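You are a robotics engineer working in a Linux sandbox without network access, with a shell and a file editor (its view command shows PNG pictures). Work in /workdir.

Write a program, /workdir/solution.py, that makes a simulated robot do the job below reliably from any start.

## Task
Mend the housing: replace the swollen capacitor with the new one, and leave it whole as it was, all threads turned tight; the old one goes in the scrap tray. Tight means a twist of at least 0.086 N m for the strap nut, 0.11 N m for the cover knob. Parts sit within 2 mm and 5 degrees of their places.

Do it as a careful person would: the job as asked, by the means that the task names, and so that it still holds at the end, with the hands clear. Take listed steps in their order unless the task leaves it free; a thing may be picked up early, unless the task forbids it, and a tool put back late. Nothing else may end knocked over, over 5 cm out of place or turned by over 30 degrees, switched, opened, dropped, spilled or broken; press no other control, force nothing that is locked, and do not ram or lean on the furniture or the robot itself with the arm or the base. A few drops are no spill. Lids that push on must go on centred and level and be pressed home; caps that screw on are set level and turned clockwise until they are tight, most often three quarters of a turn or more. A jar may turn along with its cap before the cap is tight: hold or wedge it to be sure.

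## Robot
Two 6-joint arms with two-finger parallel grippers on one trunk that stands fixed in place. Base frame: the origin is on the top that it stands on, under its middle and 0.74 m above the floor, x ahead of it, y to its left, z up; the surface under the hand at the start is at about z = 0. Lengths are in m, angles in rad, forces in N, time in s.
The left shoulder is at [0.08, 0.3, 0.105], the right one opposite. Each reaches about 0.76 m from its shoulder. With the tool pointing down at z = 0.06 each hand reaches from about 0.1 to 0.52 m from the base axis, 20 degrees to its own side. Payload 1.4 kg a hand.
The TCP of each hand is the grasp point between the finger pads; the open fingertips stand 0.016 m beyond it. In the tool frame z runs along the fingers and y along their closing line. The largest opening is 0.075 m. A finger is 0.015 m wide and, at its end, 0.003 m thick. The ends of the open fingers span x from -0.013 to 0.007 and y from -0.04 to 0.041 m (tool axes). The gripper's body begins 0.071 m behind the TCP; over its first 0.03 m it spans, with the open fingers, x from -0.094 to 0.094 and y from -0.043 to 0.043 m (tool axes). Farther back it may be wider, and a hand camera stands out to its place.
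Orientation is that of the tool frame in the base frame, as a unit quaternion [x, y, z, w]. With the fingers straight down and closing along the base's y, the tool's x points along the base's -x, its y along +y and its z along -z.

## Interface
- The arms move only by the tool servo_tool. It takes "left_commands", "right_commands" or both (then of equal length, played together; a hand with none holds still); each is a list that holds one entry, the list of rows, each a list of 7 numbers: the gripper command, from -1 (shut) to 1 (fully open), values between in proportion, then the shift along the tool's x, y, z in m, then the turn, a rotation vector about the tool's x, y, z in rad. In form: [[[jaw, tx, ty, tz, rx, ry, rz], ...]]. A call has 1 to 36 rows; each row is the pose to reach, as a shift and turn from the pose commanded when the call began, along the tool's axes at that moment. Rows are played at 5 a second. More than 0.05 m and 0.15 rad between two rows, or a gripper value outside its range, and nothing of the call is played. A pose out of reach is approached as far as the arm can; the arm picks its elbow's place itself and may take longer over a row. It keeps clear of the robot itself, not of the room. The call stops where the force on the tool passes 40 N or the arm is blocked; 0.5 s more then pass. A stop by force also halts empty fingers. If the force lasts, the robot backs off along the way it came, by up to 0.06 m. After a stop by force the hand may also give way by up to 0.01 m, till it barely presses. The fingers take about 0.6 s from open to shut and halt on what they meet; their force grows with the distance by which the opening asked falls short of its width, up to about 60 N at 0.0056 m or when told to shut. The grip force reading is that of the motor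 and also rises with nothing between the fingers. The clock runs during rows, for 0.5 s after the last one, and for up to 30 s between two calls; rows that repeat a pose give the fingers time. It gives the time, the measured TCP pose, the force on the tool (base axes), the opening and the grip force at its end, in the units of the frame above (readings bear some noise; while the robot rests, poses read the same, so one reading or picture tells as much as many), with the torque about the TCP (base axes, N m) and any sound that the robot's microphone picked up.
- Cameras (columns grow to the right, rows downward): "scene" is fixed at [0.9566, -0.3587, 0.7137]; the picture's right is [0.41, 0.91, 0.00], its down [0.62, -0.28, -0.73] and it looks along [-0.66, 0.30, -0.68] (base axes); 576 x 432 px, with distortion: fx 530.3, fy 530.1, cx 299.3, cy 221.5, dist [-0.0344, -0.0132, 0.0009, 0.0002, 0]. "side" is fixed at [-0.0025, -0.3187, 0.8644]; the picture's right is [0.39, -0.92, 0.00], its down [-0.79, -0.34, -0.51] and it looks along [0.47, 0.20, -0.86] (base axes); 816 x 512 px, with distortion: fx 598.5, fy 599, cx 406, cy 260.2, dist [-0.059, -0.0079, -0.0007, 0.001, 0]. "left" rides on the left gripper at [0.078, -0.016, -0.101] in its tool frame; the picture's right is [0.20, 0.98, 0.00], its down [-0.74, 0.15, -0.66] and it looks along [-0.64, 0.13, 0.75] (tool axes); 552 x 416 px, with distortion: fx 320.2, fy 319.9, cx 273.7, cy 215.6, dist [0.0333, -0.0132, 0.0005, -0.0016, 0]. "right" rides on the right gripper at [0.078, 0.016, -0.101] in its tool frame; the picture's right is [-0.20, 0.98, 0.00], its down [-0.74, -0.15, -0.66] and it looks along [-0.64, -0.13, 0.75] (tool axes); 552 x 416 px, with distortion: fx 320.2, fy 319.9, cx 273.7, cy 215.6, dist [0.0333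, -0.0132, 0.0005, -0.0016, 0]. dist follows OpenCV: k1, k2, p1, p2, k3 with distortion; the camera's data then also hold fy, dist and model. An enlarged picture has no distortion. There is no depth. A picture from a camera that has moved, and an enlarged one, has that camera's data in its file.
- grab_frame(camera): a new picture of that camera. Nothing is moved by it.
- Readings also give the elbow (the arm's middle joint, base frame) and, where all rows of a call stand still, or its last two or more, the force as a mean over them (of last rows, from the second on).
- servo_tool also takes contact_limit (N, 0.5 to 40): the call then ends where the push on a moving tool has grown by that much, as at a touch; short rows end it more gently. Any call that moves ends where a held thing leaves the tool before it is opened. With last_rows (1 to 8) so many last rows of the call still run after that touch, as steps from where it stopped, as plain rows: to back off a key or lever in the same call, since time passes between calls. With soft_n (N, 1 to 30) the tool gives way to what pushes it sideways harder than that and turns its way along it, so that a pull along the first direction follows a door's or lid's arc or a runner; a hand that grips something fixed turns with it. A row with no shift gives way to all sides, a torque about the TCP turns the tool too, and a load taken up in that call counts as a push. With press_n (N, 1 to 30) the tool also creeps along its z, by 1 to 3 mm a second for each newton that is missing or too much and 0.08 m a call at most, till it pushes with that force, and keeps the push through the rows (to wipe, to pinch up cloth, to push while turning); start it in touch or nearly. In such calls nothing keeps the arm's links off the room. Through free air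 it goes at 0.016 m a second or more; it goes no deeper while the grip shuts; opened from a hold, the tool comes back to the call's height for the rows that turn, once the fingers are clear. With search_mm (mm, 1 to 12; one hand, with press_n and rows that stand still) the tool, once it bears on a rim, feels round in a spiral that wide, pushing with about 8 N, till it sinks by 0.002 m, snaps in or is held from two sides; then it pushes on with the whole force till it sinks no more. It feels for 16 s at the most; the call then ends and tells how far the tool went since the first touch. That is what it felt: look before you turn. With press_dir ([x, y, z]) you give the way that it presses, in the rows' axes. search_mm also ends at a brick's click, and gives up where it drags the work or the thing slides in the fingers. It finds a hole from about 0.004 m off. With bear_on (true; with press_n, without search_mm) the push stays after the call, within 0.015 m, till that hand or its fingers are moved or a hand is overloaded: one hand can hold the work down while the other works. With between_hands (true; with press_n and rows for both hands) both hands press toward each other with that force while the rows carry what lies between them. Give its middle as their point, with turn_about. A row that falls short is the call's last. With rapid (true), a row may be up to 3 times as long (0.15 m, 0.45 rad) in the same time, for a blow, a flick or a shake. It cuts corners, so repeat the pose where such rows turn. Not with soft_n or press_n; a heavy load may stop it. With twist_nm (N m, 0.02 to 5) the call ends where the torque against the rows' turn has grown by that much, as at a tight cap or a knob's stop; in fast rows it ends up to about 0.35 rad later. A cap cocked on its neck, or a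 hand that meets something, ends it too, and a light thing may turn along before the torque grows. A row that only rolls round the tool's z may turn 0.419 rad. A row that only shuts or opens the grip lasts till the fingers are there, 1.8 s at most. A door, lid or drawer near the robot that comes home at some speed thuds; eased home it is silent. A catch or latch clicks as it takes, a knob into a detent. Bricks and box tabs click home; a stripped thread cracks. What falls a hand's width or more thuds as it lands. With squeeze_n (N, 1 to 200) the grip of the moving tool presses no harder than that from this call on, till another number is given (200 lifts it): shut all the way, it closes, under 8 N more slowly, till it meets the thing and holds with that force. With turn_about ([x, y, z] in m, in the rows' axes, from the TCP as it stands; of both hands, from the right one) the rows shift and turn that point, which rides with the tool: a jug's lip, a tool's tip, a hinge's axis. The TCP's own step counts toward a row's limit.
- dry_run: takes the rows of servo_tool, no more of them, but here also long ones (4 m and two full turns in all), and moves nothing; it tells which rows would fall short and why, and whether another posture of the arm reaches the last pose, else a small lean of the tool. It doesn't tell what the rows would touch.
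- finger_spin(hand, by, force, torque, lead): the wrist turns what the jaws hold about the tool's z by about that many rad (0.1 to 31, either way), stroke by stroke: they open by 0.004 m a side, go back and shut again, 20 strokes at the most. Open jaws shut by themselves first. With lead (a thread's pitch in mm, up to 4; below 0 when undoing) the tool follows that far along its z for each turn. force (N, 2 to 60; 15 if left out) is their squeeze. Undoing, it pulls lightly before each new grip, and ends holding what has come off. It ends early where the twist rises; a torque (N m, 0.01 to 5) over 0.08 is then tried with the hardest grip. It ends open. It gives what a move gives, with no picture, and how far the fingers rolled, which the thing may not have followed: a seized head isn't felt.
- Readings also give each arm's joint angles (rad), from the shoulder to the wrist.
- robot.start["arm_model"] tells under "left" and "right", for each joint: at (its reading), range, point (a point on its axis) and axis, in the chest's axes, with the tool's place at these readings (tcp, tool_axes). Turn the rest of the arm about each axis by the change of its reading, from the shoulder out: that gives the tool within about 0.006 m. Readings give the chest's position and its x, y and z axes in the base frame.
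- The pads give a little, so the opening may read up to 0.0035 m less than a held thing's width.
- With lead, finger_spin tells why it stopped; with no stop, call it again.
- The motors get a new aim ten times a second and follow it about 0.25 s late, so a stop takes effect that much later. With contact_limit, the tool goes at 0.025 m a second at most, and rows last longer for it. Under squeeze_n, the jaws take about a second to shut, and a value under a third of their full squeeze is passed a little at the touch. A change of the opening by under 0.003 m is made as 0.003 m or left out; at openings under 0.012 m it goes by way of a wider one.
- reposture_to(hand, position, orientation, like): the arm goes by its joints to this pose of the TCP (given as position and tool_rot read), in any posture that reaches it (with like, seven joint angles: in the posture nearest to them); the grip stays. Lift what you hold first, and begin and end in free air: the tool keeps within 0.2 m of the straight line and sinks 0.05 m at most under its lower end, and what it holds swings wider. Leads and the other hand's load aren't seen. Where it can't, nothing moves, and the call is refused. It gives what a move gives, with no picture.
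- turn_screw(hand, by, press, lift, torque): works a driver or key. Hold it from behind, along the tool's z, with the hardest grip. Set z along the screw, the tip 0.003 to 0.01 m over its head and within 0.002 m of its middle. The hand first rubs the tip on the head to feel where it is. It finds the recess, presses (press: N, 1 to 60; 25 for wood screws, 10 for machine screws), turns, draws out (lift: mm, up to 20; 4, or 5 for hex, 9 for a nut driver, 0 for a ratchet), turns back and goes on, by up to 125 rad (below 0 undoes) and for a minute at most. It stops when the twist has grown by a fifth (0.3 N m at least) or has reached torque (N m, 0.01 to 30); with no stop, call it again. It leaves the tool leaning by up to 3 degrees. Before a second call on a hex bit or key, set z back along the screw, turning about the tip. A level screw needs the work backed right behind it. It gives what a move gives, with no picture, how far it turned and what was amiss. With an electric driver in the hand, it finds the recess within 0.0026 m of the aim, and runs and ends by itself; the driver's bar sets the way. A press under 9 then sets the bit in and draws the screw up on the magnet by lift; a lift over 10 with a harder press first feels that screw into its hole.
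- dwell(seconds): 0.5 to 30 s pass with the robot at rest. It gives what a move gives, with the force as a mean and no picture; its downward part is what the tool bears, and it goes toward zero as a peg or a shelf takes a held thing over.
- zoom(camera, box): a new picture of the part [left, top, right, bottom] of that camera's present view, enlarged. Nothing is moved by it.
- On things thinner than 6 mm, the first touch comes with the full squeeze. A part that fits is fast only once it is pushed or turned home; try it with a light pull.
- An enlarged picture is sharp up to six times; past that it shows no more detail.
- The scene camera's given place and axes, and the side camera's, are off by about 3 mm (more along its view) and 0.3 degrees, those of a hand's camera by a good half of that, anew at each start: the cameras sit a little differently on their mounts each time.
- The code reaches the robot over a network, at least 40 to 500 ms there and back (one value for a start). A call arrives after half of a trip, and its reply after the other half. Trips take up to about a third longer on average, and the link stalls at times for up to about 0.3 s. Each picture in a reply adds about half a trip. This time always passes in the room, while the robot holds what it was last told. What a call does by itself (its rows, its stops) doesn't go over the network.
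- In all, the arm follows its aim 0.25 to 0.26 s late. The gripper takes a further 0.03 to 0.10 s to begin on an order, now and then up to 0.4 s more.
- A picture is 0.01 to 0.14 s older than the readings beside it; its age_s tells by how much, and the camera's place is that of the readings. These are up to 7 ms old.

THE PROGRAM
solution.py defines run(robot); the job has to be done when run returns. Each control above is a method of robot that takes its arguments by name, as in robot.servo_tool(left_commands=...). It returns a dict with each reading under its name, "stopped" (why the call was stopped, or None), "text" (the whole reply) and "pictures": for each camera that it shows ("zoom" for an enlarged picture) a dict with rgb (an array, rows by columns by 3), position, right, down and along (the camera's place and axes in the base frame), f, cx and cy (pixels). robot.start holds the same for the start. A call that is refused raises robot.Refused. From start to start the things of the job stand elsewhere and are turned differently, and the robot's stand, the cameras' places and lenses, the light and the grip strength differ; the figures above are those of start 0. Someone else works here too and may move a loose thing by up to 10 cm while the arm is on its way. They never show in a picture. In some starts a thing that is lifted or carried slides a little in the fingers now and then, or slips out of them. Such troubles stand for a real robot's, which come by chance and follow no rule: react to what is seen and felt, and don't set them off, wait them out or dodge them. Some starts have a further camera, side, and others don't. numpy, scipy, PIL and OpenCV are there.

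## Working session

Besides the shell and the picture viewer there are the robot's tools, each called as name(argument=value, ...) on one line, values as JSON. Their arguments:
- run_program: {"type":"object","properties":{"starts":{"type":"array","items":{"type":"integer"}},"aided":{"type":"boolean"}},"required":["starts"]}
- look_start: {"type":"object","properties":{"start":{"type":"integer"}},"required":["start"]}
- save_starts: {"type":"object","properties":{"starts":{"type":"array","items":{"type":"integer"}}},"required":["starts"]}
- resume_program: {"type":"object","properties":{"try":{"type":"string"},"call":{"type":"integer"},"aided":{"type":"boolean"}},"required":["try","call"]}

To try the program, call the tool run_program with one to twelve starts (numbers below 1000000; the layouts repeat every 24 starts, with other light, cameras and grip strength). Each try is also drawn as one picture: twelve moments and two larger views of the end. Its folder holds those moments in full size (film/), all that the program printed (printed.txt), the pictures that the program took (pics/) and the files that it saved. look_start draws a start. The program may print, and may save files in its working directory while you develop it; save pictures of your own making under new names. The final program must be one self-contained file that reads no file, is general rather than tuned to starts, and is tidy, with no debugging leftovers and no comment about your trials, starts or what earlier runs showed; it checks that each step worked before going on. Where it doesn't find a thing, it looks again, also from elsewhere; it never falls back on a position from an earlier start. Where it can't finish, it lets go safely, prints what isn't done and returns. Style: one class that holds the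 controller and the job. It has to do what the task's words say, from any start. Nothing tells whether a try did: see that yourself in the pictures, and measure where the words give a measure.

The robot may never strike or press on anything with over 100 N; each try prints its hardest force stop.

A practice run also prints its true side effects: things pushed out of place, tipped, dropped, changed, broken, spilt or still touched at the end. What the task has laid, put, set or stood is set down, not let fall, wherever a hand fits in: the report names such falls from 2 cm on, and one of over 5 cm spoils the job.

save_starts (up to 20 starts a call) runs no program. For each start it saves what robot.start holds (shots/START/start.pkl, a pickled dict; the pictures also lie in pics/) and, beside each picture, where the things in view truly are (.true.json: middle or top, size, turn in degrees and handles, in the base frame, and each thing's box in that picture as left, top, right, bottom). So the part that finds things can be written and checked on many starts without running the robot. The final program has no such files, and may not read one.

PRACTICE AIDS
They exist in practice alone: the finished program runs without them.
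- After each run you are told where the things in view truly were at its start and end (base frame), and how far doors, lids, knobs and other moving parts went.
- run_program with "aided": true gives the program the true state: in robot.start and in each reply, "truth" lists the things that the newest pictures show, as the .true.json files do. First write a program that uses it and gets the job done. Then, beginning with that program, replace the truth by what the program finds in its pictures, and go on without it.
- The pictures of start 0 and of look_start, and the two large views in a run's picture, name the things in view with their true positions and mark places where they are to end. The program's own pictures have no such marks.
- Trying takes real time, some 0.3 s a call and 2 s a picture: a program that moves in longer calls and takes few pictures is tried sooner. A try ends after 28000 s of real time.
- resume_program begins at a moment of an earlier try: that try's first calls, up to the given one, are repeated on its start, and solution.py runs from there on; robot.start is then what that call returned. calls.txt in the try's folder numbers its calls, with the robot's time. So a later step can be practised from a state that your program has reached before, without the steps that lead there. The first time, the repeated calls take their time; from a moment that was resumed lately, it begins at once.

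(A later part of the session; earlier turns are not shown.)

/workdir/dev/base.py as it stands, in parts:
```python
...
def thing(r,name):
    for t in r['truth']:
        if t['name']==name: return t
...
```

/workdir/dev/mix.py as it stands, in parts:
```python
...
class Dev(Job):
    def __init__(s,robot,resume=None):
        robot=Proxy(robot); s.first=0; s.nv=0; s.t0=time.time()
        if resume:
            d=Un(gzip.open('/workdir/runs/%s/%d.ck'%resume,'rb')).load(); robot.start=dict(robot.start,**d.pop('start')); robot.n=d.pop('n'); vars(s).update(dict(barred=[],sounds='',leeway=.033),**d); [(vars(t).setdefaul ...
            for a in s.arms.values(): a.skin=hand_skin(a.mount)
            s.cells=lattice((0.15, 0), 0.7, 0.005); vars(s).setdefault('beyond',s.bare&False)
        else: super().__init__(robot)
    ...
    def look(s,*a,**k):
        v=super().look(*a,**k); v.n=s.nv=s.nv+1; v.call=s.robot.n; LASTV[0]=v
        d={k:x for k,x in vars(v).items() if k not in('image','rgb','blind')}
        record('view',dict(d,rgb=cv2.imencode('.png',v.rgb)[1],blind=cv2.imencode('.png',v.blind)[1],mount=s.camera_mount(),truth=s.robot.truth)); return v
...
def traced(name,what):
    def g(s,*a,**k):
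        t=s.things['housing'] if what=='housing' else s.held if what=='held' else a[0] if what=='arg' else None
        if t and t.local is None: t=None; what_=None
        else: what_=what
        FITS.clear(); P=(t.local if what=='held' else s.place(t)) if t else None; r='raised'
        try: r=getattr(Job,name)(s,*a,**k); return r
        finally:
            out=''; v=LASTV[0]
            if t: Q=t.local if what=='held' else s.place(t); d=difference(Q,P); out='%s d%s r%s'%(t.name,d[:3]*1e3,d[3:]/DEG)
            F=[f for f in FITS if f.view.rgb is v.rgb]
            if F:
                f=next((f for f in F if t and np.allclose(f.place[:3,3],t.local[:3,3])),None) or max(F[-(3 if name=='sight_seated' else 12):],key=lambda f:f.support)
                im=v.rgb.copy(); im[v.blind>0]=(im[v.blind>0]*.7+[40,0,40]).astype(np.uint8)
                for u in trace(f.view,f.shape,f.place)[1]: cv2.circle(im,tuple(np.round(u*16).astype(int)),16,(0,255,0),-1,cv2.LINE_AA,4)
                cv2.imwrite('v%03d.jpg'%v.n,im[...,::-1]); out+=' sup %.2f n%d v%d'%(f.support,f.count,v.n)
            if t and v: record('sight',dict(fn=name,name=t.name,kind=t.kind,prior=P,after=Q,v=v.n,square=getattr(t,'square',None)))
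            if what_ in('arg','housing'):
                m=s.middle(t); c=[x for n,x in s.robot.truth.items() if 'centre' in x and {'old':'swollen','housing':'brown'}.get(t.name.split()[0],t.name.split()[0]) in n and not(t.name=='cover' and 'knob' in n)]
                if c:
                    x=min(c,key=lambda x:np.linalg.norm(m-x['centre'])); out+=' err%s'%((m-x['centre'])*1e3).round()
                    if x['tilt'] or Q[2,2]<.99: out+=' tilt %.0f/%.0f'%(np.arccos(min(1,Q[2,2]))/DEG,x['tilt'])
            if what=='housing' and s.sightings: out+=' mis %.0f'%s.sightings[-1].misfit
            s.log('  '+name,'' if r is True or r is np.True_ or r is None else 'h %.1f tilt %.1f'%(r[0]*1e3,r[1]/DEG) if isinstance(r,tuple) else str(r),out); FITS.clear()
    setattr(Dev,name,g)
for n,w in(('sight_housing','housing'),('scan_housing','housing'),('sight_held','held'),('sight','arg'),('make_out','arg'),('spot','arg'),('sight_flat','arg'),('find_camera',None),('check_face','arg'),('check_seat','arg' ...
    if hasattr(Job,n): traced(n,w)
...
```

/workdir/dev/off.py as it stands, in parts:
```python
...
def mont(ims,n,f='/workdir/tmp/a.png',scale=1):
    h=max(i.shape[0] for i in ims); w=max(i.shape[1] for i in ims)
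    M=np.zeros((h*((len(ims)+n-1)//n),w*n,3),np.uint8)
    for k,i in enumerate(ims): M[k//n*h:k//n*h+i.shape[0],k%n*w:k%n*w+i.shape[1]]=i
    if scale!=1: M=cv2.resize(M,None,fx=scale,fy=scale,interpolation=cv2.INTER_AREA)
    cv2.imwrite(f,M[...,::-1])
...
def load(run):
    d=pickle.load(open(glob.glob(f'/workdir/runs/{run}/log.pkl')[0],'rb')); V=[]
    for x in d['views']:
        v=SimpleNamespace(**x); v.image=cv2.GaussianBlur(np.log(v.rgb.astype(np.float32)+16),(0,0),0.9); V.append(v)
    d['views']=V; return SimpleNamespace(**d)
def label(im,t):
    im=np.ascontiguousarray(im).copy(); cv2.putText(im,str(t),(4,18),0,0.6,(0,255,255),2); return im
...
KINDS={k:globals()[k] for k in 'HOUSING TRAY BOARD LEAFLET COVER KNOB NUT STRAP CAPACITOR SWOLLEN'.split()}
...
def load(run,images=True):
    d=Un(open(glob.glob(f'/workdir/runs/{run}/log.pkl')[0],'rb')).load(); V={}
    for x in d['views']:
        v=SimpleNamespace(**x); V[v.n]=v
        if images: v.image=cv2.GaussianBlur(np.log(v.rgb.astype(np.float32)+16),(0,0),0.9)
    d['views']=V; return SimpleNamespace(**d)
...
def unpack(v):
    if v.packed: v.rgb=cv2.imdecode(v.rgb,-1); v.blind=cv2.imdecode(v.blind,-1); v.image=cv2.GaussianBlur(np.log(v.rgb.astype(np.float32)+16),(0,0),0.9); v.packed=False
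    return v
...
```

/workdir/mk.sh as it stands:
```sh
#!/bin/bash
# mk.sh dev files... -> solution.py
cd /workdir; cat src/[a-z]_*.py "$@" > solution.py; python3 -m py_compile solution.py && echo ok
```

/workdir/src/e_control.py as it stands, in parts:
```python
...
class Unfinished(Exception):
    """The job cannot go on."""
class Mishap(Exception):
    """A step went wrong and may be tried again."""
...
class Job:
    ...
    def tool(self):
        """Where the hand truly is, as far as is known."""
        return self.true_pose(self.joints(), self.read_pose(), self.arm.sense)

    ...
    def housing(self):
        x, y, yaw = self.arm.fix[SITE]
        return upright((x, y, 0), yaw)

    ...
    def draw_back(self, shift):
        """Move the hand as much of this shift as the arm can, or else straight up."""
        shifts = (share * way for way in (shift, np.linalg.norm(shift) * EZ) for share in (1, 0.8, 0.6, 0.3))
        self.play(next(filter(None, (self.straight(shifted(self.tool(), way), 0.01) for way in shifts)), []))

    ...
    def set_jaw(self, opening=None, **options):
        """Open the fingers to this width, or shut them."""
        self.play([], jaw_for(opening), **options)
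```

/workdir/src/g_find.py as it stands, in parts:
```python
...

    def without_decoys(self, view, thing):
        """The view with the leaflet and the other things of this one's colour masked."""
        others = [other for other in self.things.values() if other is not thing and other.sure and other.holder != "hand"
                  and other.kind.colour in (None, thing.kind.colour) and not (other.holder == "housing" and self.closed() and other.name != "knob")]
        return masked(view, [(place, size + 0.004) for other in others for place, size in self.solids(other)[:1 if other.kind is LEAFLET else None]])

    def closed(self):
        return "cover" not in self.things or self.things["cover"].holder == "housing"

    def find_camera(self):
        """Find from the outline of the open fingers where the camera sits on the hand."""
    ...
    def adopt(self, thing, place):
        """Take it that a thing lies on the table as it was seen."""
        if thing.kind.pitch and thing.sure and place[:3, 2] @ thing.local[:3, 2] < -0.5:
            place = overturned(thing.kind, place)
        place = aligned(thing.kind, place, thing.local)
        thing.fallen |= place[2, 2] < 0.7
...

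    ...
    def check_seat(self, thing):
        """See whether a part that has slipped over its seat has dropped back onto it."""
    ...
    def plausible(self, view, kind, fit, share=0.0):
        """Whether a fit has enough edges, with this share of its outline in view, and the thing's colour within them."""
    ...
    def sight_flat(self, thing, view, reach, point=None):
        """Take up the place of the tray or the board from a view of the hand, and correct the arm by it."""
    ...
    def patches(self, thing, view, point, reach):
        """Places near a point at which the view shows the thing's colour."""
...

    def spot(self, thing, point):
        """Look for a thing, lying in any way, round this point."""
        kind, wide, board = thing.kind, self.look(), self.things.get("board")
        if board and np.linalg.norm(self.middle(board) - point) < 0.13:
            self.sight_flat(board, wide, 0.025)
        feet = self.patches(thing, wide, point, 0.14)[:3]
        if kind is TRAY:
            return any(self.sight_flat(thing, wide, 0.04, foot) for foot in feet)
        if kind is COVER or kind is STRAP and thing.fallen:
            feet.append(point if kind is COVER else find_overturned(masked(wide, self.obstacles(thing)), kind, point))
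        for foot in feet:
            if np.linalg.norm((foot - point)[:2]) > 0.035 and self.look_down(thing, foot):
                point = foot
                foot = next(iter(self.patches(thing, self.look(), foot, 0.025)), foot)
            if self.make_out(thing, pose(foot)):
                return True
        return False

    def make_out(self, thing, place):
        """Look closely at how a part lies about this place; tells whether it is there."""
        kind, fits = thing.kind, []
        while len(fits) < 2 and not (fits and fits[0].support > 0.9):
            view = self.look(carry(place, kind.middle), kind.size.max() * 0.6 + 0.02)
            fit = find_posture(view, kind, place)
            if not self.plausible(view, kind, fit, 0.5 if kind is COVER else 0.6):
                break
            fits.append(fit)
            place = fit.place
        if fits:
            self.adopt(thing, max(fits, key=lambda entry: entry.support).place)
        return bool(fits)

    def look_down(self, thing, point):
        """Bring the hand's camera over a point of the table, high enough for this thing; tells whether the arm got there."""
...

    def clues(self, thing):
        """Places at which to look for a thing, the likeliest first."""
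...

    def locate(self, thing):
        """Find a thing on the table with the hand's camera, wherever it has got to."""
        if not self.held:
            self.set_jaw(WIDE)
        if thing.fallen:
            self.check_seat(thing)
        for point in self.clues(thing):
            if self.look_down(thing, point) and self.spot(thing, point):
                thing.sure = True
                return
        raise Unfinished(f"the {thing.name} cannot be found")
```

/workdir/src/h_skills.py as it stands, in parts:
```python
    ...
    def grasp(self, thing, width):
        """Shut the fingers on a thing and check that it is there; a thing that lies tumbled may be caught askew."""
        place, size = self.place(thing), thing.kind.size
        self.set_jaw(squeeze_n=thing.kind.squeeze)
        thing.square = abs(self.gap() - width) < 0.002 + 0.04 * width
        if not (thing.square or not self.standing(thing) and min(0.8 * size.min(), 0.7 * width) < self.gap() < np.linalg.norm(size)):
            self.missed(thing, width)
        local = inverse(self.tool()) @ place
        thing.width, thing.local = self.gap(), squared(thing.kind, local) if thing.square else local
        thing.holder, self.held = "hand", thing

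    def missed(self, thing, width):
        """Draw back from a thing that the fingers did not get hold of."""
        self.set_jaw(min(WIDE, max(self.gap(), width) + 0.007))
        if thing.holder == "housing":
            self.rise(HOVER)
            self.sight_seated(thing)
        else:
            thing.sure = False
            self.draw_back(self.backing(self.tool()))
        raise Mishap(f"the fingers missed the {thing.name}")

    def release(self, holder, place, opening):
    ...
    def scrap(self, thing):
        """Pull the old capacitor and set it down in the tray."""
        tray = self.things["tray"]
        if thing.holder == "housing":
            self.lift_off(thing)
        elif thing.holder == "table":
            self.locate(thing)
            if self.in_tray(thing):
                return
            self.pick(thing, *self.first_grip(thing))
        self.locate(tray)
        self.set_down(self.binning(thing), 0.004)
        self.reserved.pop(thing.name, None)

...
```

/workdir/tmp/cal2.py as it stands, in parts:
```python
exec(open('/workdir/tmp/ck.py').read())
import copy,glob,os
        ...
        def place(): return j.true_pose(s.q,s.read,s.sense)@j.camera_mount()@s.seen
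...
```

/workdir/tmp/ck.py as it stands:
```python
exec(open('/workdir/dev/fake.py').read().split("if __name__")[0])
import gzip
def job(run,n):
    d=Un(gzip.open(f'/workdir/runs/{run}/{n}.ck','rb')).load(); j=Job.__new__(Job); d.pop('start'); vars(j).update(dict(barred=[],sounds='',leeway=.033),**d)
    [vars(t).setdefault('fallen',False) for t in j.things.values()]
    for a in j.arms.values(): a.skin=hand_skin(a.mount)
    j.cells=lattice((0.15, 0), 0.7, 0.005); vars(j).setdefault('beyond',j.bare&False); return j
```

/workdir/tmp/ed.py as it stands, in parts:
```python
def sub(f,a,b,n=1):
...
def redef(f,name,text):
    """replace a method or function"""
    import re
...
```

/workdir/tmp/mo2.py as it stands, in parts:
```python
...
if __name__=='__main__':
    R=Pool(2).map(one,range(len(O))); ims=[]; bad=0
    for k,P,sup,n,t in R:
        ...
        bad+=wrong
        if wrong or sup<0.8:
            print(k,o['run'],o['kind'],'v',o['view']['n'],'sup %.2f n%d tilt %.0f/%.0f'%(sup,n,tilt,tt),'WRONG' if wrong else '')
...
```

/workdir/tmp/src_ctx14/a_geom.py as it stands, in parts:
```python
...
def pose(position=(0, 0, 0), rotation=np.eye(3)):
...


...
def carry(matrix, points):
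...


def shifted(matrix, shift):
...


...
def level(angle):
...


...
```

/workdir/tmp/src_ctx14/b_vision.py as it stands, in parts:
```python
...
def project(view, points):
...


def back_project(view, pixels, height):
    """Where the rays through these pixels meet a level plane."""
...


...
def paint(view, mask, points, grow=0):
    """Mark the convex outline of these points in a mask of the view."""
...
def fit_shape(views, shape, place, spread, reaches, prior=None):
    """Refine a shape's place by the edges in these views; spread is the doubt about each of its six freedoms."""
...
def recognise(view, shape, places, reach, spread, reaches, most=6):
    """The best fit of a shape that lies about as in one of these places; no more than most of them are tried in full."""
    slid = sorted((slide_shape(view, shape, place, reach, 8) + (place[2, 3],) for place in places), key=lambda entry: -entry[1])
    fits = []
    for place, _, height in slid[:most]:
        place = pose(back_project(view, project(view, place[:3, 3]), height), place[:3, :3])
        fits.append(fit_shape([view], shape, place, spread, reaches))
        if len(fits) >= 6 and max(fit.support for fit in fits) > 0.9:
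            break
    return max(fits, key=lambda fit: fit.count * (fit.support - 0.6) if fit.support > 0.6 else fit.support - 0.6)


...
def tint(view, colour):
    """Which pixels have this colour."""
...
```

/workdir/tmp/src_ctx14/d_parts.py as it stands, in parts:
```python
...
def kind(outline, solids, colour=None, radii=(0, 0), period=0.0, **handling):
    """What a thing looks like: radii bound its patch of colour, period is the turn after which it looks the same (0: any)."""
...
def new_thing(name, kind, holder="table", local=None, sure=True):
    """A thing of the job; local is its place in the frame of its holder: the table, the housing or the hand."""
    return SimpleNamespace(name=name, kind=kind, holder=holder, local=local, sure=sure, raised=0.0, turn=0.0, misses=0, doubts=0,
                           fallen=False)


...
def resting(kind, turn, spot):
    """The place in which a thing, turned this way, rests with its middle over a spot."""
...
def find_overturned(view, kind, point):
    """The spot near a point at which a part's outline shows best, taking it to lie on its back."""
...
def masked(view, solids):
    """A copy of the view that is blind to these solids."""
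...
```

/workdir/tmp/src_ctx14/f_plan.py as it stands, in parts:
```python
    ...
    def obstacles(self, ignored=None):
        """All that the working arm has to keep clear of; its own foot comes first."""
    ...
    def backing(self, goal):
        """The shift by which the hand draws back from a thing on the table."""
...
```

View /workdir/tmp/a.png

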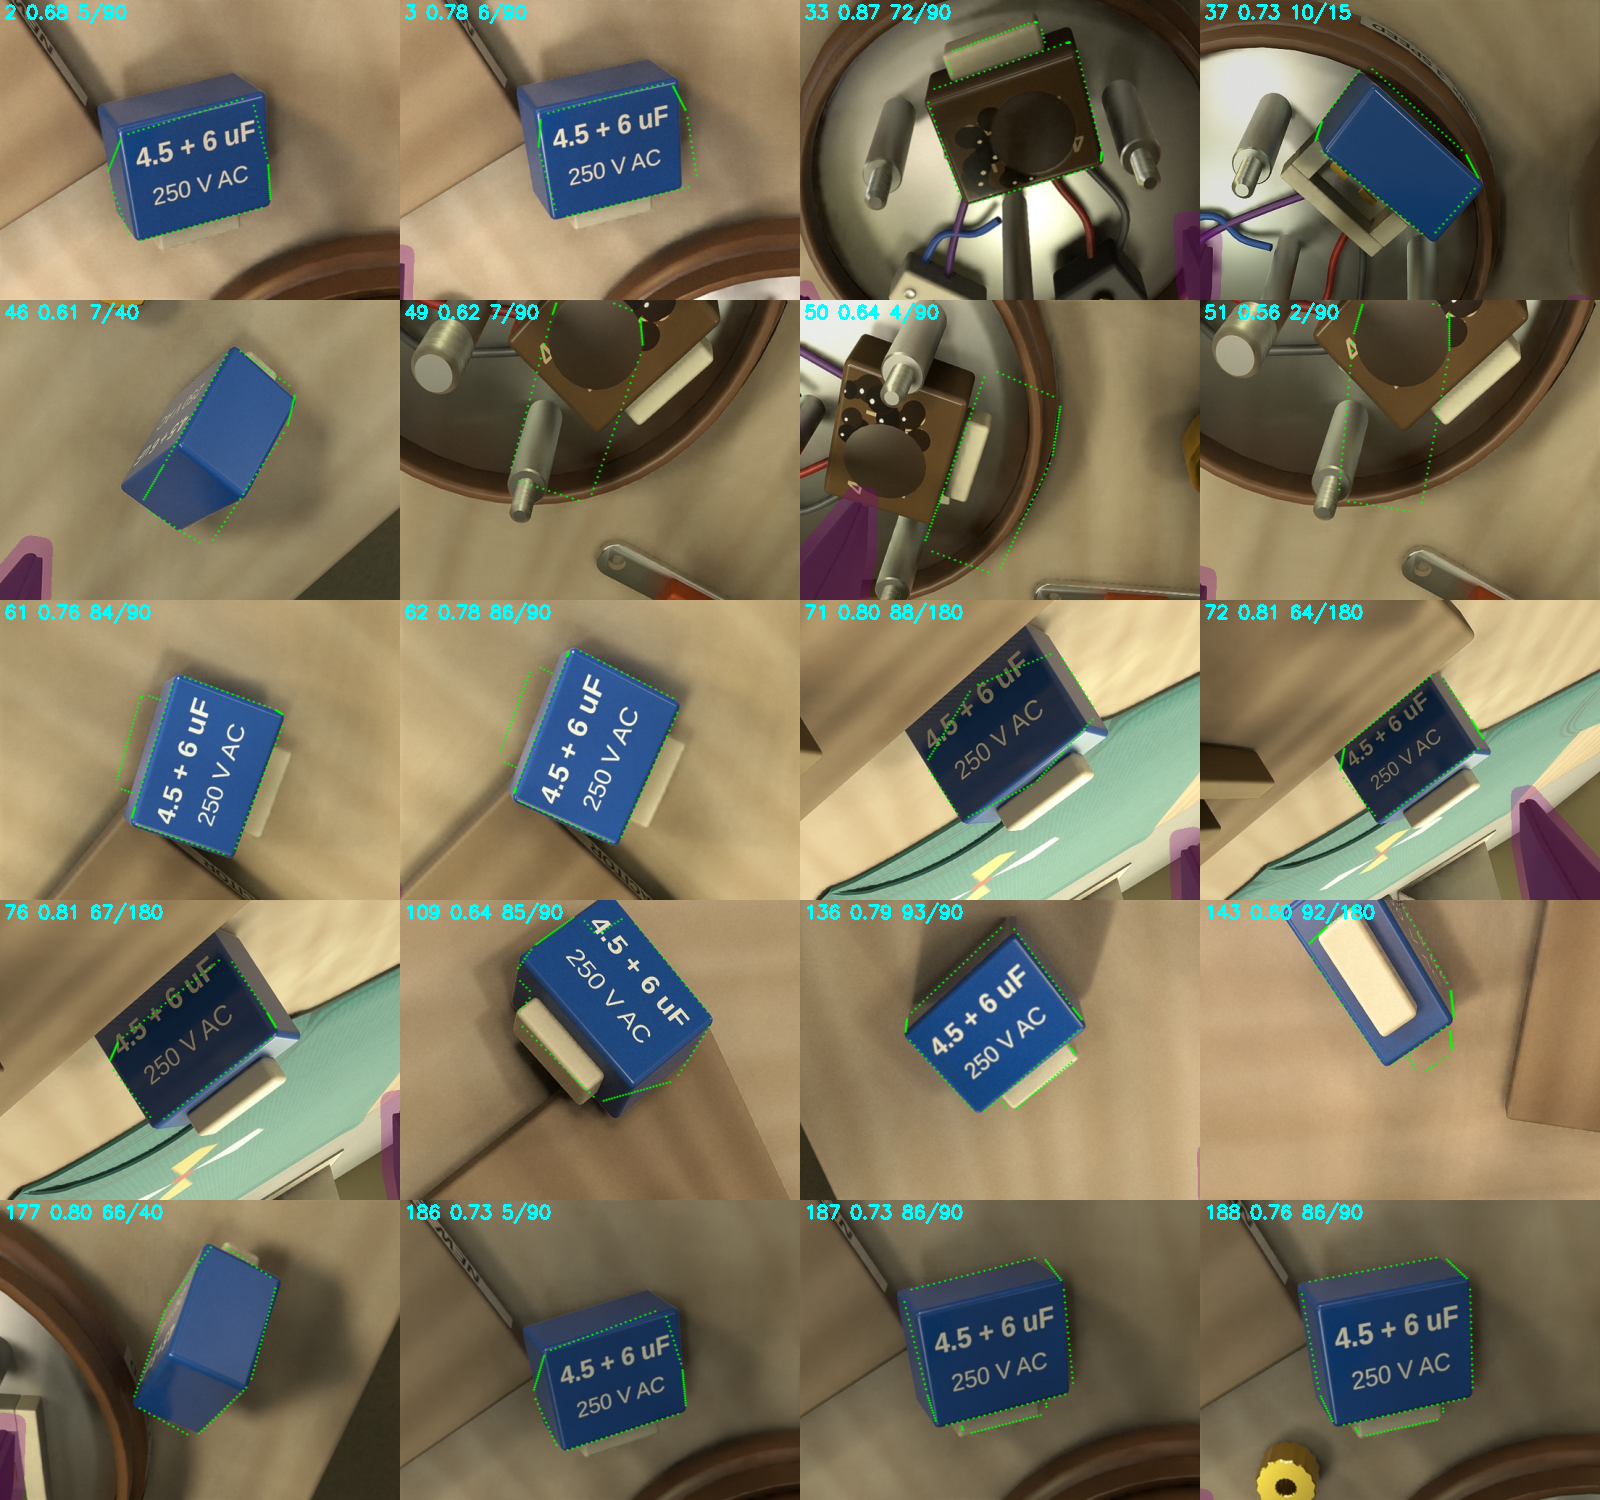

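```bash
cd /workdir && cat > tmp/v1.py <<'E'
def postures(kind):
    """The ways in which a part may lie, as rotations."""
    yaws = np.arange(0, 2 * np.pi, 15 * DEG)
    if kind.period:
        tilts = [rot(EX * tilt * DEG) for tilt in (70, 90, 110)] + [rot(EY * tilt * DEG) for tilt in (40, 90)] * (kind is not STRAP)
        return [rot(EZ * yaw) @ tilt for tilt in tilts for yaw in yaws] + [rot(EZ * yaw) @ rot(EX * tilt) for tilt in (0, np.pi) for yaw in yaws[:12]]
    propped = [rot(EZ * yaw) @ rot(EX * tilt * DEG) for tilt in (14, 30, 164) for yaw in yaws[::3]] * (kind is COVER)
    return [np.eye(3)] + [rot(EZ * yaw) @ rot(EX * np.pi / 2) for yaw in yaws] + [rot(EX * np.pi)] * (kind is not NUT) + propped

def find_posture(view, kind, place):
    pixel, ground, places = project(view, carry(place, kind.middle)), carry(place, kind.skin)[:, 2].min() * EZ, []
    for turn in postures(kind):
        middle = back_project(view, pixel, carry(resting(kind, turn, ground), kind.middle)[2])
        places.append(pose(middle - turn @ kind.middle, turn))
    spread, reaches = np.r_[0.01, 0.01, 0.006, 0.15, 0.15, 0.15], np.array([10, 6, 4, 2.5, 1.5] if kind is COVER else [3, 2, 1.5, 1, 0.7]) * MM
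    erect, tumbled = ([place for place in places if (place[2, 2] > 0.99) == up] for up in (True, False))
    fits = [recognise(view, kind.outline, group, 0.3 * kind.size.max() + 0.004, spread, reaches, most) for group, most in ((erect, 6), (tumbled, 24))]
    if max(fit.support for fit in fits) < 0.9:
        for fit in fits[:]:
            starts = [shifted(fit.place, reaches[0] * view.pose[:3, :3] @ (level(turn) + depth * EZ)) for turn in np.arange(4) * np.pi / 2 for depth in (-2, 2)]
            fits += [fit_shape([view], kind.outline, start, spread, reaches, fit.place) for start in starts]
    return max(fits, key=lambda fit: (fit.count > 25) * (fit.support + 0.04 * (fit.place[2, 2] > 0.98)))
E
time python3 tmp/mo2.py CAPACITOR,SWOLLEN tmp/v1.py
```

```text
2 040_start109 CAPACITOR v 8 sup 0.77 n102 tilt 8/90 WRONG
3 040_start109 CAPACITOR v 41 sup 0.78 n102 tilt 6/90 WRONG
33 042_start16 SWOLLEN v 43 sup 0.91 n109 tilt 72/90 WRONG
49 047_start1 SWOLLEN v 65 sup 0.62 n92 tilt 7/90 WRONG
50 047_start1 SWOLLEN v 72 sup 0.73 n102 tilt 11/90 WRONG
51 047_start1 SWOLLEN v 102 sup 0.61 n94 tilt 8/90 WRONG
61 048_start3 CAPACITOR v 7 sup 0.72 n102 tilt 10/90 WRONG
62 048_start3 CAPACITOR v 16 sup 0.74 n102 tilt 10/90 WRONG
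71 049_start102 CAPACITOR v 22 sup 0.80 n102 tilt 88/180 WRONG
72 049_start102 CAPACITOR v 25 sup 0.82 n102 tilt 63/180 WRONG
76 049_start102 CAPACITOR v 38 sup 0.85 n102 tilt 68/180 WRONG
109 053_start30 CAPACITOR v 12 sup 0.66 n102 tilt 11/90 WRONG
143 056_start20 CAPACITOR v 12 sup 0.81 n72 tilt 15/180 WRONG
186 058_start157 CAPACITOR v 7 sup 0.78 n102 tilt 69/90 WRONG
202 wrong 14 cpu 1.0
real	1m48.910s
user	3m32.318s
sys	0m0.459s
```

```bash
cd /workdir && cat > tmp/mo3.py <<'E'
exec(open('/workdir/dev/off.py').read())
O=[o for o in pickle.load(open('/workdir/tmp/mo.pkl','rb')) if o['miss']<0.025 and o['kind'] in sys.argv[1].split(',')]
seen={}; 
for o in O: seen.setdefault((o['run'][4:],o['name'],tuple(o['truth']['centre']),tuple(np.round(o['view']['pose'][:3,3],2))),o)
O=list(seen.values()); ims=[]
for k in map(int,sys.argv[2:]):
    o=O[k]; v=unpack(SimpleNamespace(**o['view'])); kind=KINDS[o['kind']]
    m=tint(v,kind.colour); im=v.rgb.copy(); im[m>0]=(im[m>0]*.5+[127,0,127]).astype(np.uint8)
    ims.append(label(cv2.resize(im,(320,240),interpolation=cv2.INTER_AREA),k)); print(k,o['truth'])
mont(ims,5)
E
python3 tmp/mo3.py CAPACITOR,SWOLLEN 2 61 186 109 143 72 33 50 136 177 10 20 30 100 120 140 150 160 170 190 | head -5
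```

```text
2 {'name': 'new capacitor', 'centre': [0.195, 0.159, 0.016], 'size': [0.038, 0.02, 0.037], 'yaw': -117.0, 'tilt': 90, 'foot_top_z': [0.0, 0.031]}
61 {'name': 'new capacitor', 'centre': [0.121, 0.164, 0.016], 'size': [0.038, 0.02, 0.037], 'yaw': -79.0, 'tilt': 90, 'foot_top_z': [0.0, 0.031]}
186 {'name': 'new capacitor', 'centre': [0.195, 0.159, 0.016], 'size': [0.038, 0.02, 0.037], 'yaw': -117.0, 'tilt': 90, 'foot_top_z': [0.0, 0.031]}
109 {'name': 'new capacitor', 'centre': [0.704, -0.008, 0.017], 'size': [0.038, 0.02, 0.037], 'yaw': 113.0, 'tilt': 90, 'foot_top_z': [0.0, 0.035]}
143 {'name': 'new capacitor', 'centre': [-0.176, 0.207, 0.019], 'size': [0.038, 0.02, 0.037], 'yaw': -110.0, 'tilt': 180, 'foot_top_z': [0.0, 0.037]}
```

View /workdir/tmp/a.png

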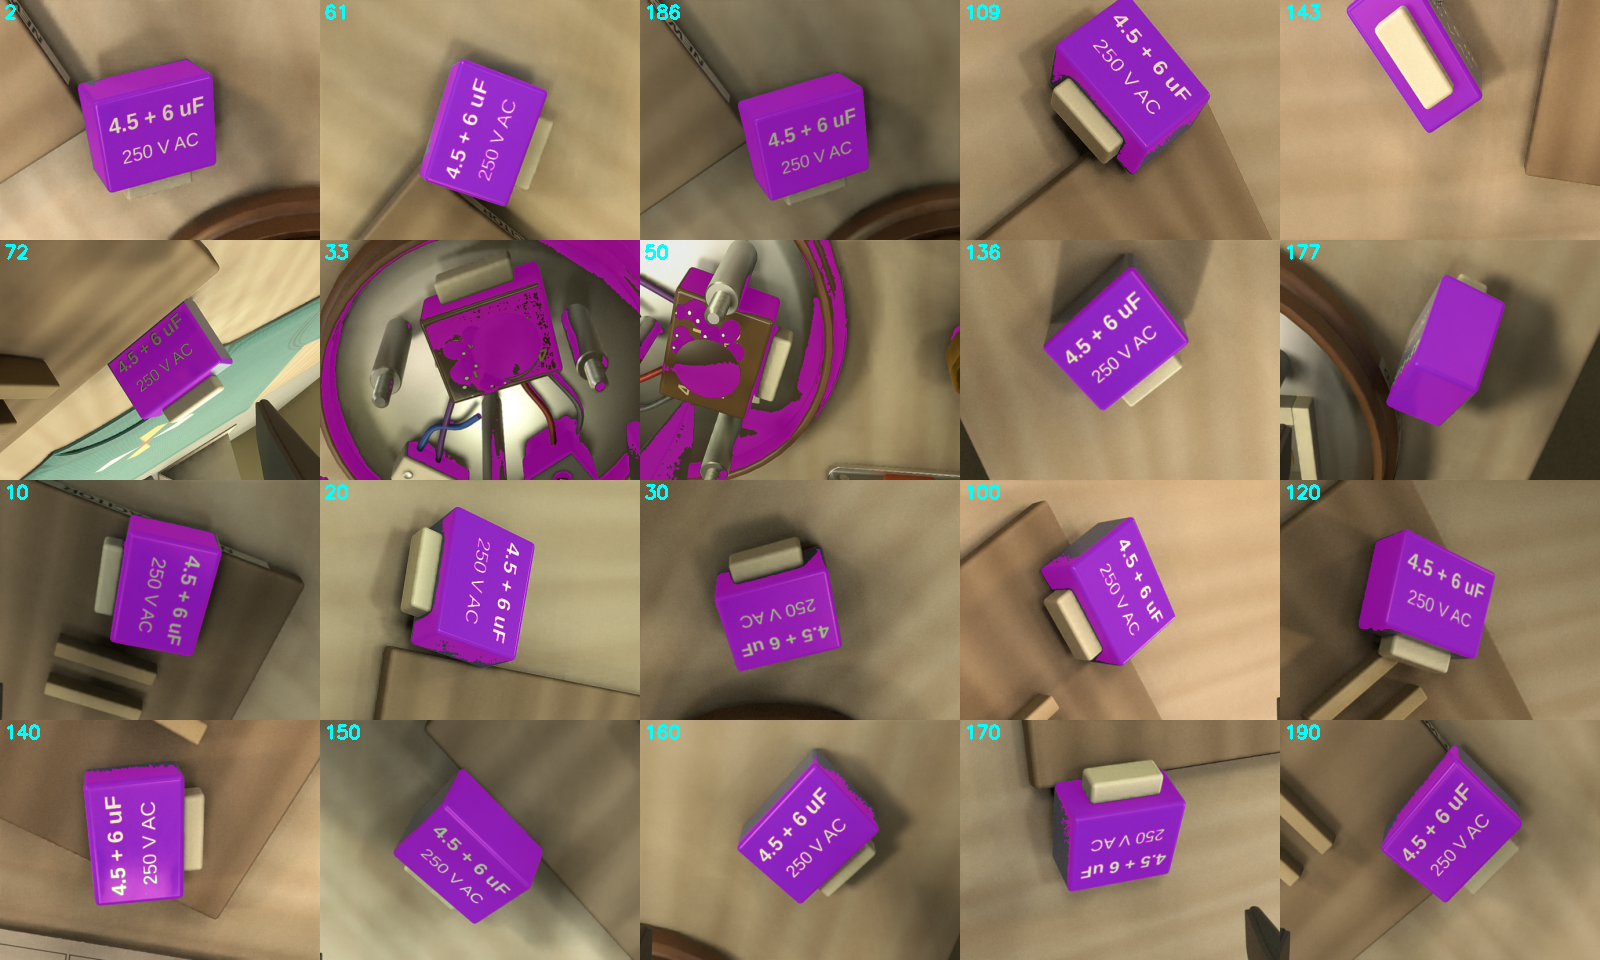

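```bash
cd /workdir && cat > tmp/v2.py <<'E'
def postures(kind):
    """The ways in which a part may lie, as rotations."""
    yaws = np.arange(0, 2 * np.pi, 15 * DEG)
    if kind.period:
        tilts = [rot(EX * tilt * DEG) for tilt in (70, 90, 110)]
        if kind is not STRAP:
            tilts += [rot(EY * tilt * DEG) for tilt in (40, 90)] + [rot(EX * np.pi / 2) @ rot(EZ * roll * DEG) for roll in (20, -20)]
        return [rot(EZ * yaw) @ tilt for tilt in tilts for yaw in yaws] + [rot(EZ * yaw) @ rot(EX * tilt) for tilt in (0, np.pi) for yaw in yaws[:12]]
    propped = [rot(EZ * yaw) @ rot(EX * tilt * DEG) for tilt in (14, 30, 164) for yaw in yaws[::3]] * (kind is COVER)
    return [np.eye(3)] + [rot(EZ * yaw) @ rot(EX * np.pi / 2) for yaw in yaws] + [rot(EX * np.pi)] * (kind is not NUT) + propped
E
cat > tmp/v3.py <<'E'
def spill(view, kind, place):
    inside = np.zeros_like(view.blind)
    paint(view, inside, carry(place, kind.skin), 2)
    blue = tint(view, kind.colour) * (view.blind == 0)
    return (blue * (inside == 0)).sum() / (blue.sum() + 1)

def find_posture(view, kind, place):
    pixel, ground, places = project(view, carry(place, kind.middle)), carry(place, kind.skin)[:, 2].min() * EZ, []
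    for turn in postures(kind):
        middle = back_project(view, pixel, carry(resting(kind, turn, ground), kind.middle)[2])
        places.append(pose(middle - turn @ kind.middle, turn))
    spread, reaches = np.r_[0.01, 0.01, 0.006, 0.15, 0.15, 0.15], np.array([10, 6, 4, 2.5, 1.5] if kind is COVER else [3, 2, 1.5, 1, 0.7]) * MM
    erect, tumbled = ([place for place in places if (place[2, 2] > 0.99) == up] for up in (True, False))
    fits = [recognise(view, kind.outline, group, 0.3 * kind.size.max() + 0.004, spread, reaches, most) for group, most in ((erect, 6), (tumbled, 24))]
    if max(fit.support for fit in fits) < 0.9:
        for fit in fits[:]:
            starts = [shifted(fit.place, reaches[0] * view.pose[:3, :3] @ (level(turn) + depth * EZ)) for turn in np.arange(4) * np.pi / 2 for depth in (-2, 2)]
            fits += [fit_shape([view], kind.outline, start, spread, reaches, fit.place) for start in starts]
    return max(fits, key=lambda fit: (fit.count > 25) * (fit.support + 0.04 * (fit.place[2, 2] > 0.98) - (kind is CAPACITOR) * spill(view, kind, fit.place)))
E
python3 tmp/mo2.py CAPACITOR tmp/v2.py; python3 tmp/mo2.py CAPACITOR tmp/v1.py tmp/v2.py; python3 tmp/mo2.py CAPACITOR tmp/v2.py tmp/v3.py
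```

```text
31 042_start3 CAPACITOR v 8 sup 0.92 n102 tilt 53/90 WRONG
33 042_start4 CAPACITOR v 49 sup 0.71 n102 tilt 63/15 WRONG
36 042_start6 CAPACITOR v 21 sup 0.76 n116 tilt 91/90 
58 048_start6 CAPACITOR v 29 sup 0.74 n115 tilt 97/97 
63 049_start102 CAPACITOR v 22 sup 0.74 n114 tilt 89/180 WRONG
64 049_start102 CAPACITOR v 25 sup 0.82 n102 tilt 64/180 WRONG
68 049_start102 CAPACITOR v 38 sup 0.84 n102 tilt 68/180 WRONG
77 049_start54 CAPACITOR v 16 sup 0.85 n112 tilt 87/104 WRONG
80 049_start54 CAPACITOR v 25 sup 0.89 n102 tilt 77/104 WRONG
135 056_start20 CAPACITOR v 12 sup 0.50 n82 tilt 10/180 WRONG
194 wrong 8 cpu 1.3
31 042_start3 CAPACITOR v 8 sup 0.92 n102 tilt 53/90 WRONG
36 042_start6 CAPACITOR v 21 sup 0.76 n116 tilt 91/90 
63 049_start102 CAPACITOR v 22 sup 0.74 n114 tilt 89/180 WRONG
64 049_start102 CAPACITOR v 25 sup 0.82 n102 tilt 63/180 WRONG
68 049_start102 CAPACITOR v 38 sup 0.86 n102 tilt 68/180 WRONG
77 049_start54 CAPACITOR v 16 sup 0.86 n112 tilt 87/104 WRONG
80 049_start54 CAPACITOR v 25 sup 1.00 n102 tilt 77/104 WRONG
135 056_start20 CAPACITOR v 12 sup 0.84 n47 tilt 11/180 WRONG
194 wrong 7 cpu 1.3
31 042_start3 CAPACITOR v 8 sup 0.92 n102 tilt 53/90 WRONG
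36 042_start6 CAPACITOR v 21 sup 0.76 n116 tilt 91/90 
63 049_start102 CAPACITOR v 22 sup 0.67 n134 tilt 5/180 WRONG
64 049_start102 CAPACITOR v 25 sup 0.78 n102 tilt 59/180 WRONG
68 049_start102 CAPACITOR v 38 sup 0.73 n102 tilt 31/180 WRONG
77 049_start54 CAPACITOR v 16 sup 0.63 n129 tilt 10/104 WRONG
80 049_start54 CAPACITOR v 25 sup 1.00 n102 tilt 77/104 WRONG
135 056_start20 CAPACITOR v 12 sup 0.84 n47 tilt 11/180 WRONG
194 wrong 7 cpu 1.3
```

```bash
cd /workdir && sed -i 's/^if __name__==.__main__.:/if __name__=="__main__":\n    ONLY=[int(x) for x in os.environ.get("ONLY","").split()] or range(len(O))/; s/map(one,range(len(O)))/map(one,ONLY)/; s/if wrong or sup<0.8:/if wrong or sup<0.8 or "ONLY" in os.environ:/' tmp/mo2.py && ONLY="31 36 77 80" python3 tmp/mo2.py CAPACITOR tmp/v1.py tmp/v2.py
```

```text
31 042_start3 CAPACITOR v 8 sup 0.92 n102 tilt 53/90 WRONG
36 042_start6 CAPACITOR v 21 sup 0.76 n116 tilt 91/90 
77 049_start54 CAPACITOR v 16 sup 0.86 n112 tilt 87/104 WRONG
80 049_start54 CAPACITOR v 25 sup 1.00 n102 tilt 77/104 WRONG
4 wrong 3 cpu 1.7
```

View /workdir/tmp/a.png

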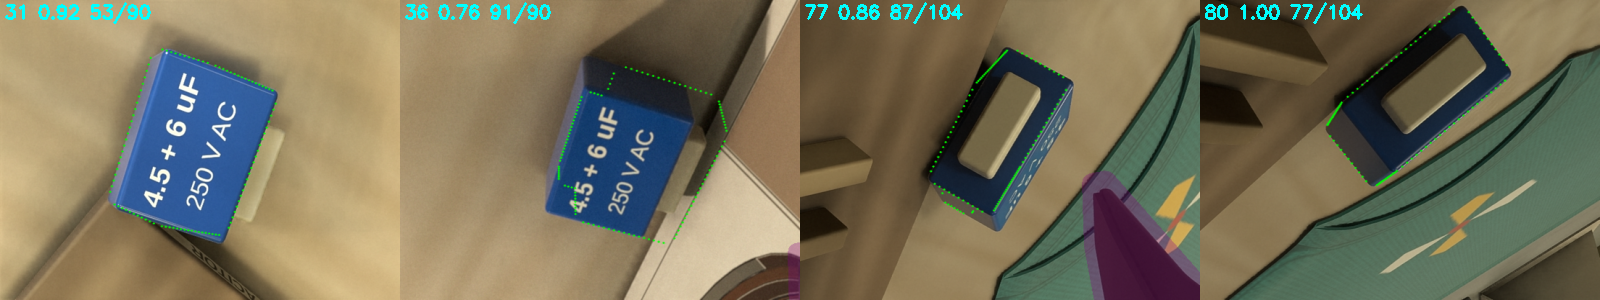

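```bash
cd /workdir && python3 - <<'E'
exec(open('/workdir/tmp/ed.py').read())
redef('d','postures',open('tmp/v2.py').read())
redef('d','find_posture','''
def find_posture(view, kind, place):
    """The best fit of a part that lies in any way on the same ground, and along the same line of sight, as at this place."""
    pixel, ground, places = project(view, carry(place, kind.middle)), carry(place, kind.skin)[:, 2].min() * EZ, []
    for turn in postures(kind):
        middle = back_project(view, pixel, carry(resting(kind, turn, ground), kind.middle)[2])
        places.append(pose(middle - turn @ kind.middle, turn))
    spread, reaches = np.r_[0.01, 0.01, 0.006, 0.15, 0.15, 0.15], np.array([10, 6, 4, 2.5, 1.5] if kind is COVER else [3, 2, 1.5, 1, 0.7]) * MM
    erect, tumbled = ([place for place in places if (place[2, 2] > 0.99) == up] for up in (True, False))
    fits = [recognise(view, kind.outline, group, 0.3 * kind.size.max() + 0.004, spread, reaches, most) for group, most in ((erect, 6), (tumbled, 32))]
    for fit, turn, depth in product(fits[:] if max(fit.support for fit in fits) < 0.9 else (), np.arange(4) * np.pi / 2, (-2, 2)):
        start = shifted(fit.place, reaches[0] * view.pose[:3, :3] @ (level(turn) + depth * EZ))
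        fits.append(fit_shape([view], kind.outline, start, spread, reaches, fit.place))
    return max(fits, key=lambda fit: (fit.count > 25) * (fit.support + 0.04 * (fit.place[2, 2] > 0.98)))
''')
sub('b','if len(fits) >= 6 and max','if len(fits) >= max(6, most / 2) and max')
E
python3 tmp/mo2.py CAPACITOR;  python3 tmp/mo2.py NUT,KNOB,STRAP,COVER
```

```text
36 042_start6 CAPACITOR v 21 sup 0.76 n116 tilt 91/90 
63 049_start102 CAPACITOR v 22 sup 0.74 n114 tilt 89/180 WRONG
64 049_start102 CAPACITOR v 25 sup 0.82 n102 tilt 63/180 WRONG
68 049_start102 CAPACITOR v 38 sup 0.86 n102 tilt 68/180 WRONG
77 049_start54 CAPACITOR v 16 sup 0.86 n112 tilt 87/104 WRONG
80 049_start54 CAPACITOR v 25 sup 0.94 n102 tilt 85/104 WRONG
135 056_start20 CAPACITOR v 12 sup 0.84 n47 tilt 11/180 WRONG
194 wrong 6 cpu 1.6
28 046_start131 NUT v 70 sup 0.36 n98 tilt 91/0 WRONG
31 047_start0 KNOB v 37 sup 0.72 n97 tilt 72/0 WRONG
32 047_start0 KNOB v 39 sup 0.73 n73 tilt 15/0 WRONG
33 047_start0 KNOB v 46 sup 0.79 n72 tilt 13/0 
36 047_start2 KNOB v 35 sup 0.87 n70 tilt 23/0 WRONG
44 047_start8 STRAP v 48 sup 0.81 n147 tilt 76/0 WRONG
57 057_start147 COVER v 27 sup 0.46 n216 tilt 146/44 WRONG
62 wrong 6 cpu 0.8
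```

View /workdir/tmp/a.png

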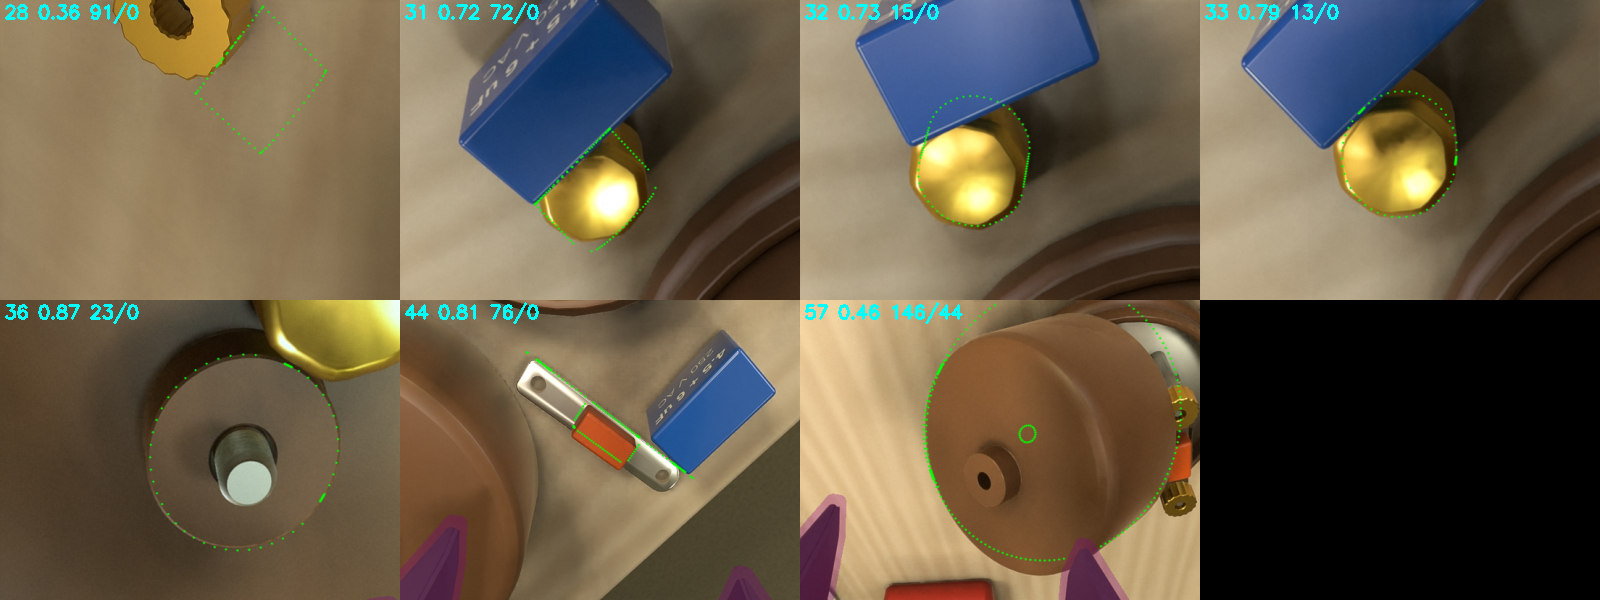

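```bash
cd /workdir && python3 - <<'E'
exec(open('/workdir/tmp/ed.py').read())
sub('d','(14, 30, 164)','(14, 30, 48, 164)')
sub('d','''misses=0, doubts=0,
                           fallen=False)''','''misses=0, doubts=0,
                           fallen=False, shunned=[])''')
redef('g','without_decoys','''
    def without_decoys(self, view, thing):
        """The view with the leaflet and the other things of this one's colour masked; the switch has a button of brass."""
        others = [other for other in self.things.values() if other is not thing and other.sure and other.holder != "hand"
                  and other.kind.colour in (None, thing.kind.colour) and not (other.holder == "housing" and self.closed() and other.name != "knob")]
        solids = [solid for other in others for solid in self.solids(other)[:1 if other.kind is LEAFLET else None]]
        if thing.kind.colour == "brass" and not self.closed():
            solids.append((self.housing() @ SWITCH[0], SWITCH[1]))
        return masked(view, [(place, size + 0.004) for place, size in solids])
''')
redef('g','spot','''
    def spot(self, thing, point):
        """Look for a part round this point, wherever its colour shows; gives its fit, or None, at each place in turn."""
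        kind, wide, board = thing.kind, self.look(), self.things.get("board")
        if board and np.linalg.norm(self.middle(board) - point) < 0.13:
            self.sight_flat(board, wide, 0.025)
        feet = self.patches(thing, wide, point, 0.14)[:3]
        if kind is COVER or kind is STRAP and thing.fallen:
            feet.append(point if kind is COVER else find_overturned(masked(wide, self.obstacles(thing)), kind, point))
        for foot in feet:
            if np.linalg.norm((foot - point)[:2]) > 0.035 and self.look_down(thing, foot):
                point = foot
                foot = next(iter(self.patches(thing, self.look(), foot, 0.025)), foot)
            yield self.make_out(thing, pose(foot))
        yield None
''')
redef('g','make_out','''
    def make_out(self, thing, place):
        """Look closely at how a part lies about this place; gives its best fit, or None."""
        kind, fits = thing.kind, []
        while len(fits) < 2 and not (fits and fits[0].support > 0.9):
            view = self.look(carry(place, kind.middle), kind.size.max() * 0.6 + 0.02)
            fit = find_posture(view, kind, place)
            if not self.plausible(view, kind, fit, 0.5 if kind is COVER else 0.6):
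                break
            fits.append(fit)
            place = fit.place
        return max(fits, key=lambda entry: entry.support, default=None)
''')
redef('g','locate','''
    def locate(self, thing):
        """Find a part with the hand's camera, wherever it has got to; the longer the search, the poorer a fit will do."""
        if not self.held:
            self.set_jaw(WIDE)
        if thing.fallen:
            self.check_seat(thing)
        merit, place = -np.inf, None
        for count, fit in enumerate(fit for point in self.clues(thing) if self.look_down(thing, point) for fit in self.spot(thing, point)):
            if fit:
                failures = sum(np.linalg.norm(carry(fit.place, thing.kind.middle) - point) < 0.02 for point in thing.shunned)
                merit, place = max((merit, place), (fit.support - 0.1 * failures, fit.place), key=lambda entry: entry[0])
            if merit > 0.85 - 0.03 * count:
                break
        if place is None:
            raise Unfinished(f"the {thing.name} cannot be found")
        self.adopt(thing, place)
        thing.sure = True

    def locate_tray(self, tray):
        for point in self.clues(tray):
            if self.look_down(tray, point):
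                view = self.look()
                if any(self.sight_flat(tray, view, 0.04, foot) for foot in self.patches(tray, view, point, 0.14)[:3]):
                    return
        raise Unfinished("the tray cannot be found")
''')
sub('h','self.locate(tray)','self.locate_tray(tray)')
sub('h','''        thing.sure = False
        raise Mishap(f"the {thing.name} lies where the hand cannot take it")''','''        thing.sure = False
        thing.shunned.append(self.middle(thing))
        raise Mishap(f"the {thing.name} lies where the hand cannot take it")''')
sub('h','''        else:
            thing.sure = False
            self.draw_back(self.backing(self.tool()))''','''        else:
            thing.sure = False
            thing.shunned.append(self.middle(thing))
            self.draw_back(self.backing(self.tool()))''')
sub('h','''        thing.holder, self.held = "hand", thing

    def missed''','''        thing.holder, thing.shunned, self.held = "hand", [], thing

    def missed''')
f='/workdir/dev/mix.py'
sub(f,"('spot','arg')","('locate','arg'),('locate_tray','arg')")
sub(f,"vars(t).setdefault('misses',0),","vars(t).setdefault('misses',0),vars(t).setdefault('shunned',[]),")
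sub(f,"            if t: Q=t.local if what=='held' else s.place(t); d=","            if t: Q=r.place if hasattr(r,'place') else t.local if what=='held' else s.place(t); d=")
sub(f,"f=next((f for f in F if t and","f=r if hasattr(r,'place') and r.view.rgb is v.rgb else next((f for f in F if t and")
sub(f,"m=s.middle(t); c=","m=carry(Q,t.kind.middle); c=")
sub(f,"'' if r is True or r is np.True_ or r is None else","'-> %.2f'%r.support if hasattr(r,'place') else 'None' if r is None and name=='make_out' else '' if r is True or r is np.True_ or r is None else")
sub('/workdir/tmp/ck.py',"[vars(t).setdefault('fallen',False) for","[(vars(t).setdefault('fallen',False),vars(t).setdefault('shunned',[])) for")
E
echo "MAXCALL=2200" > tmp/cfg.py; ./mk.sh dev/mix.py tmp/cfg.py; python3 -c "import solution" ; rm -f trace.txt log.pkl
```

```text
ok
```

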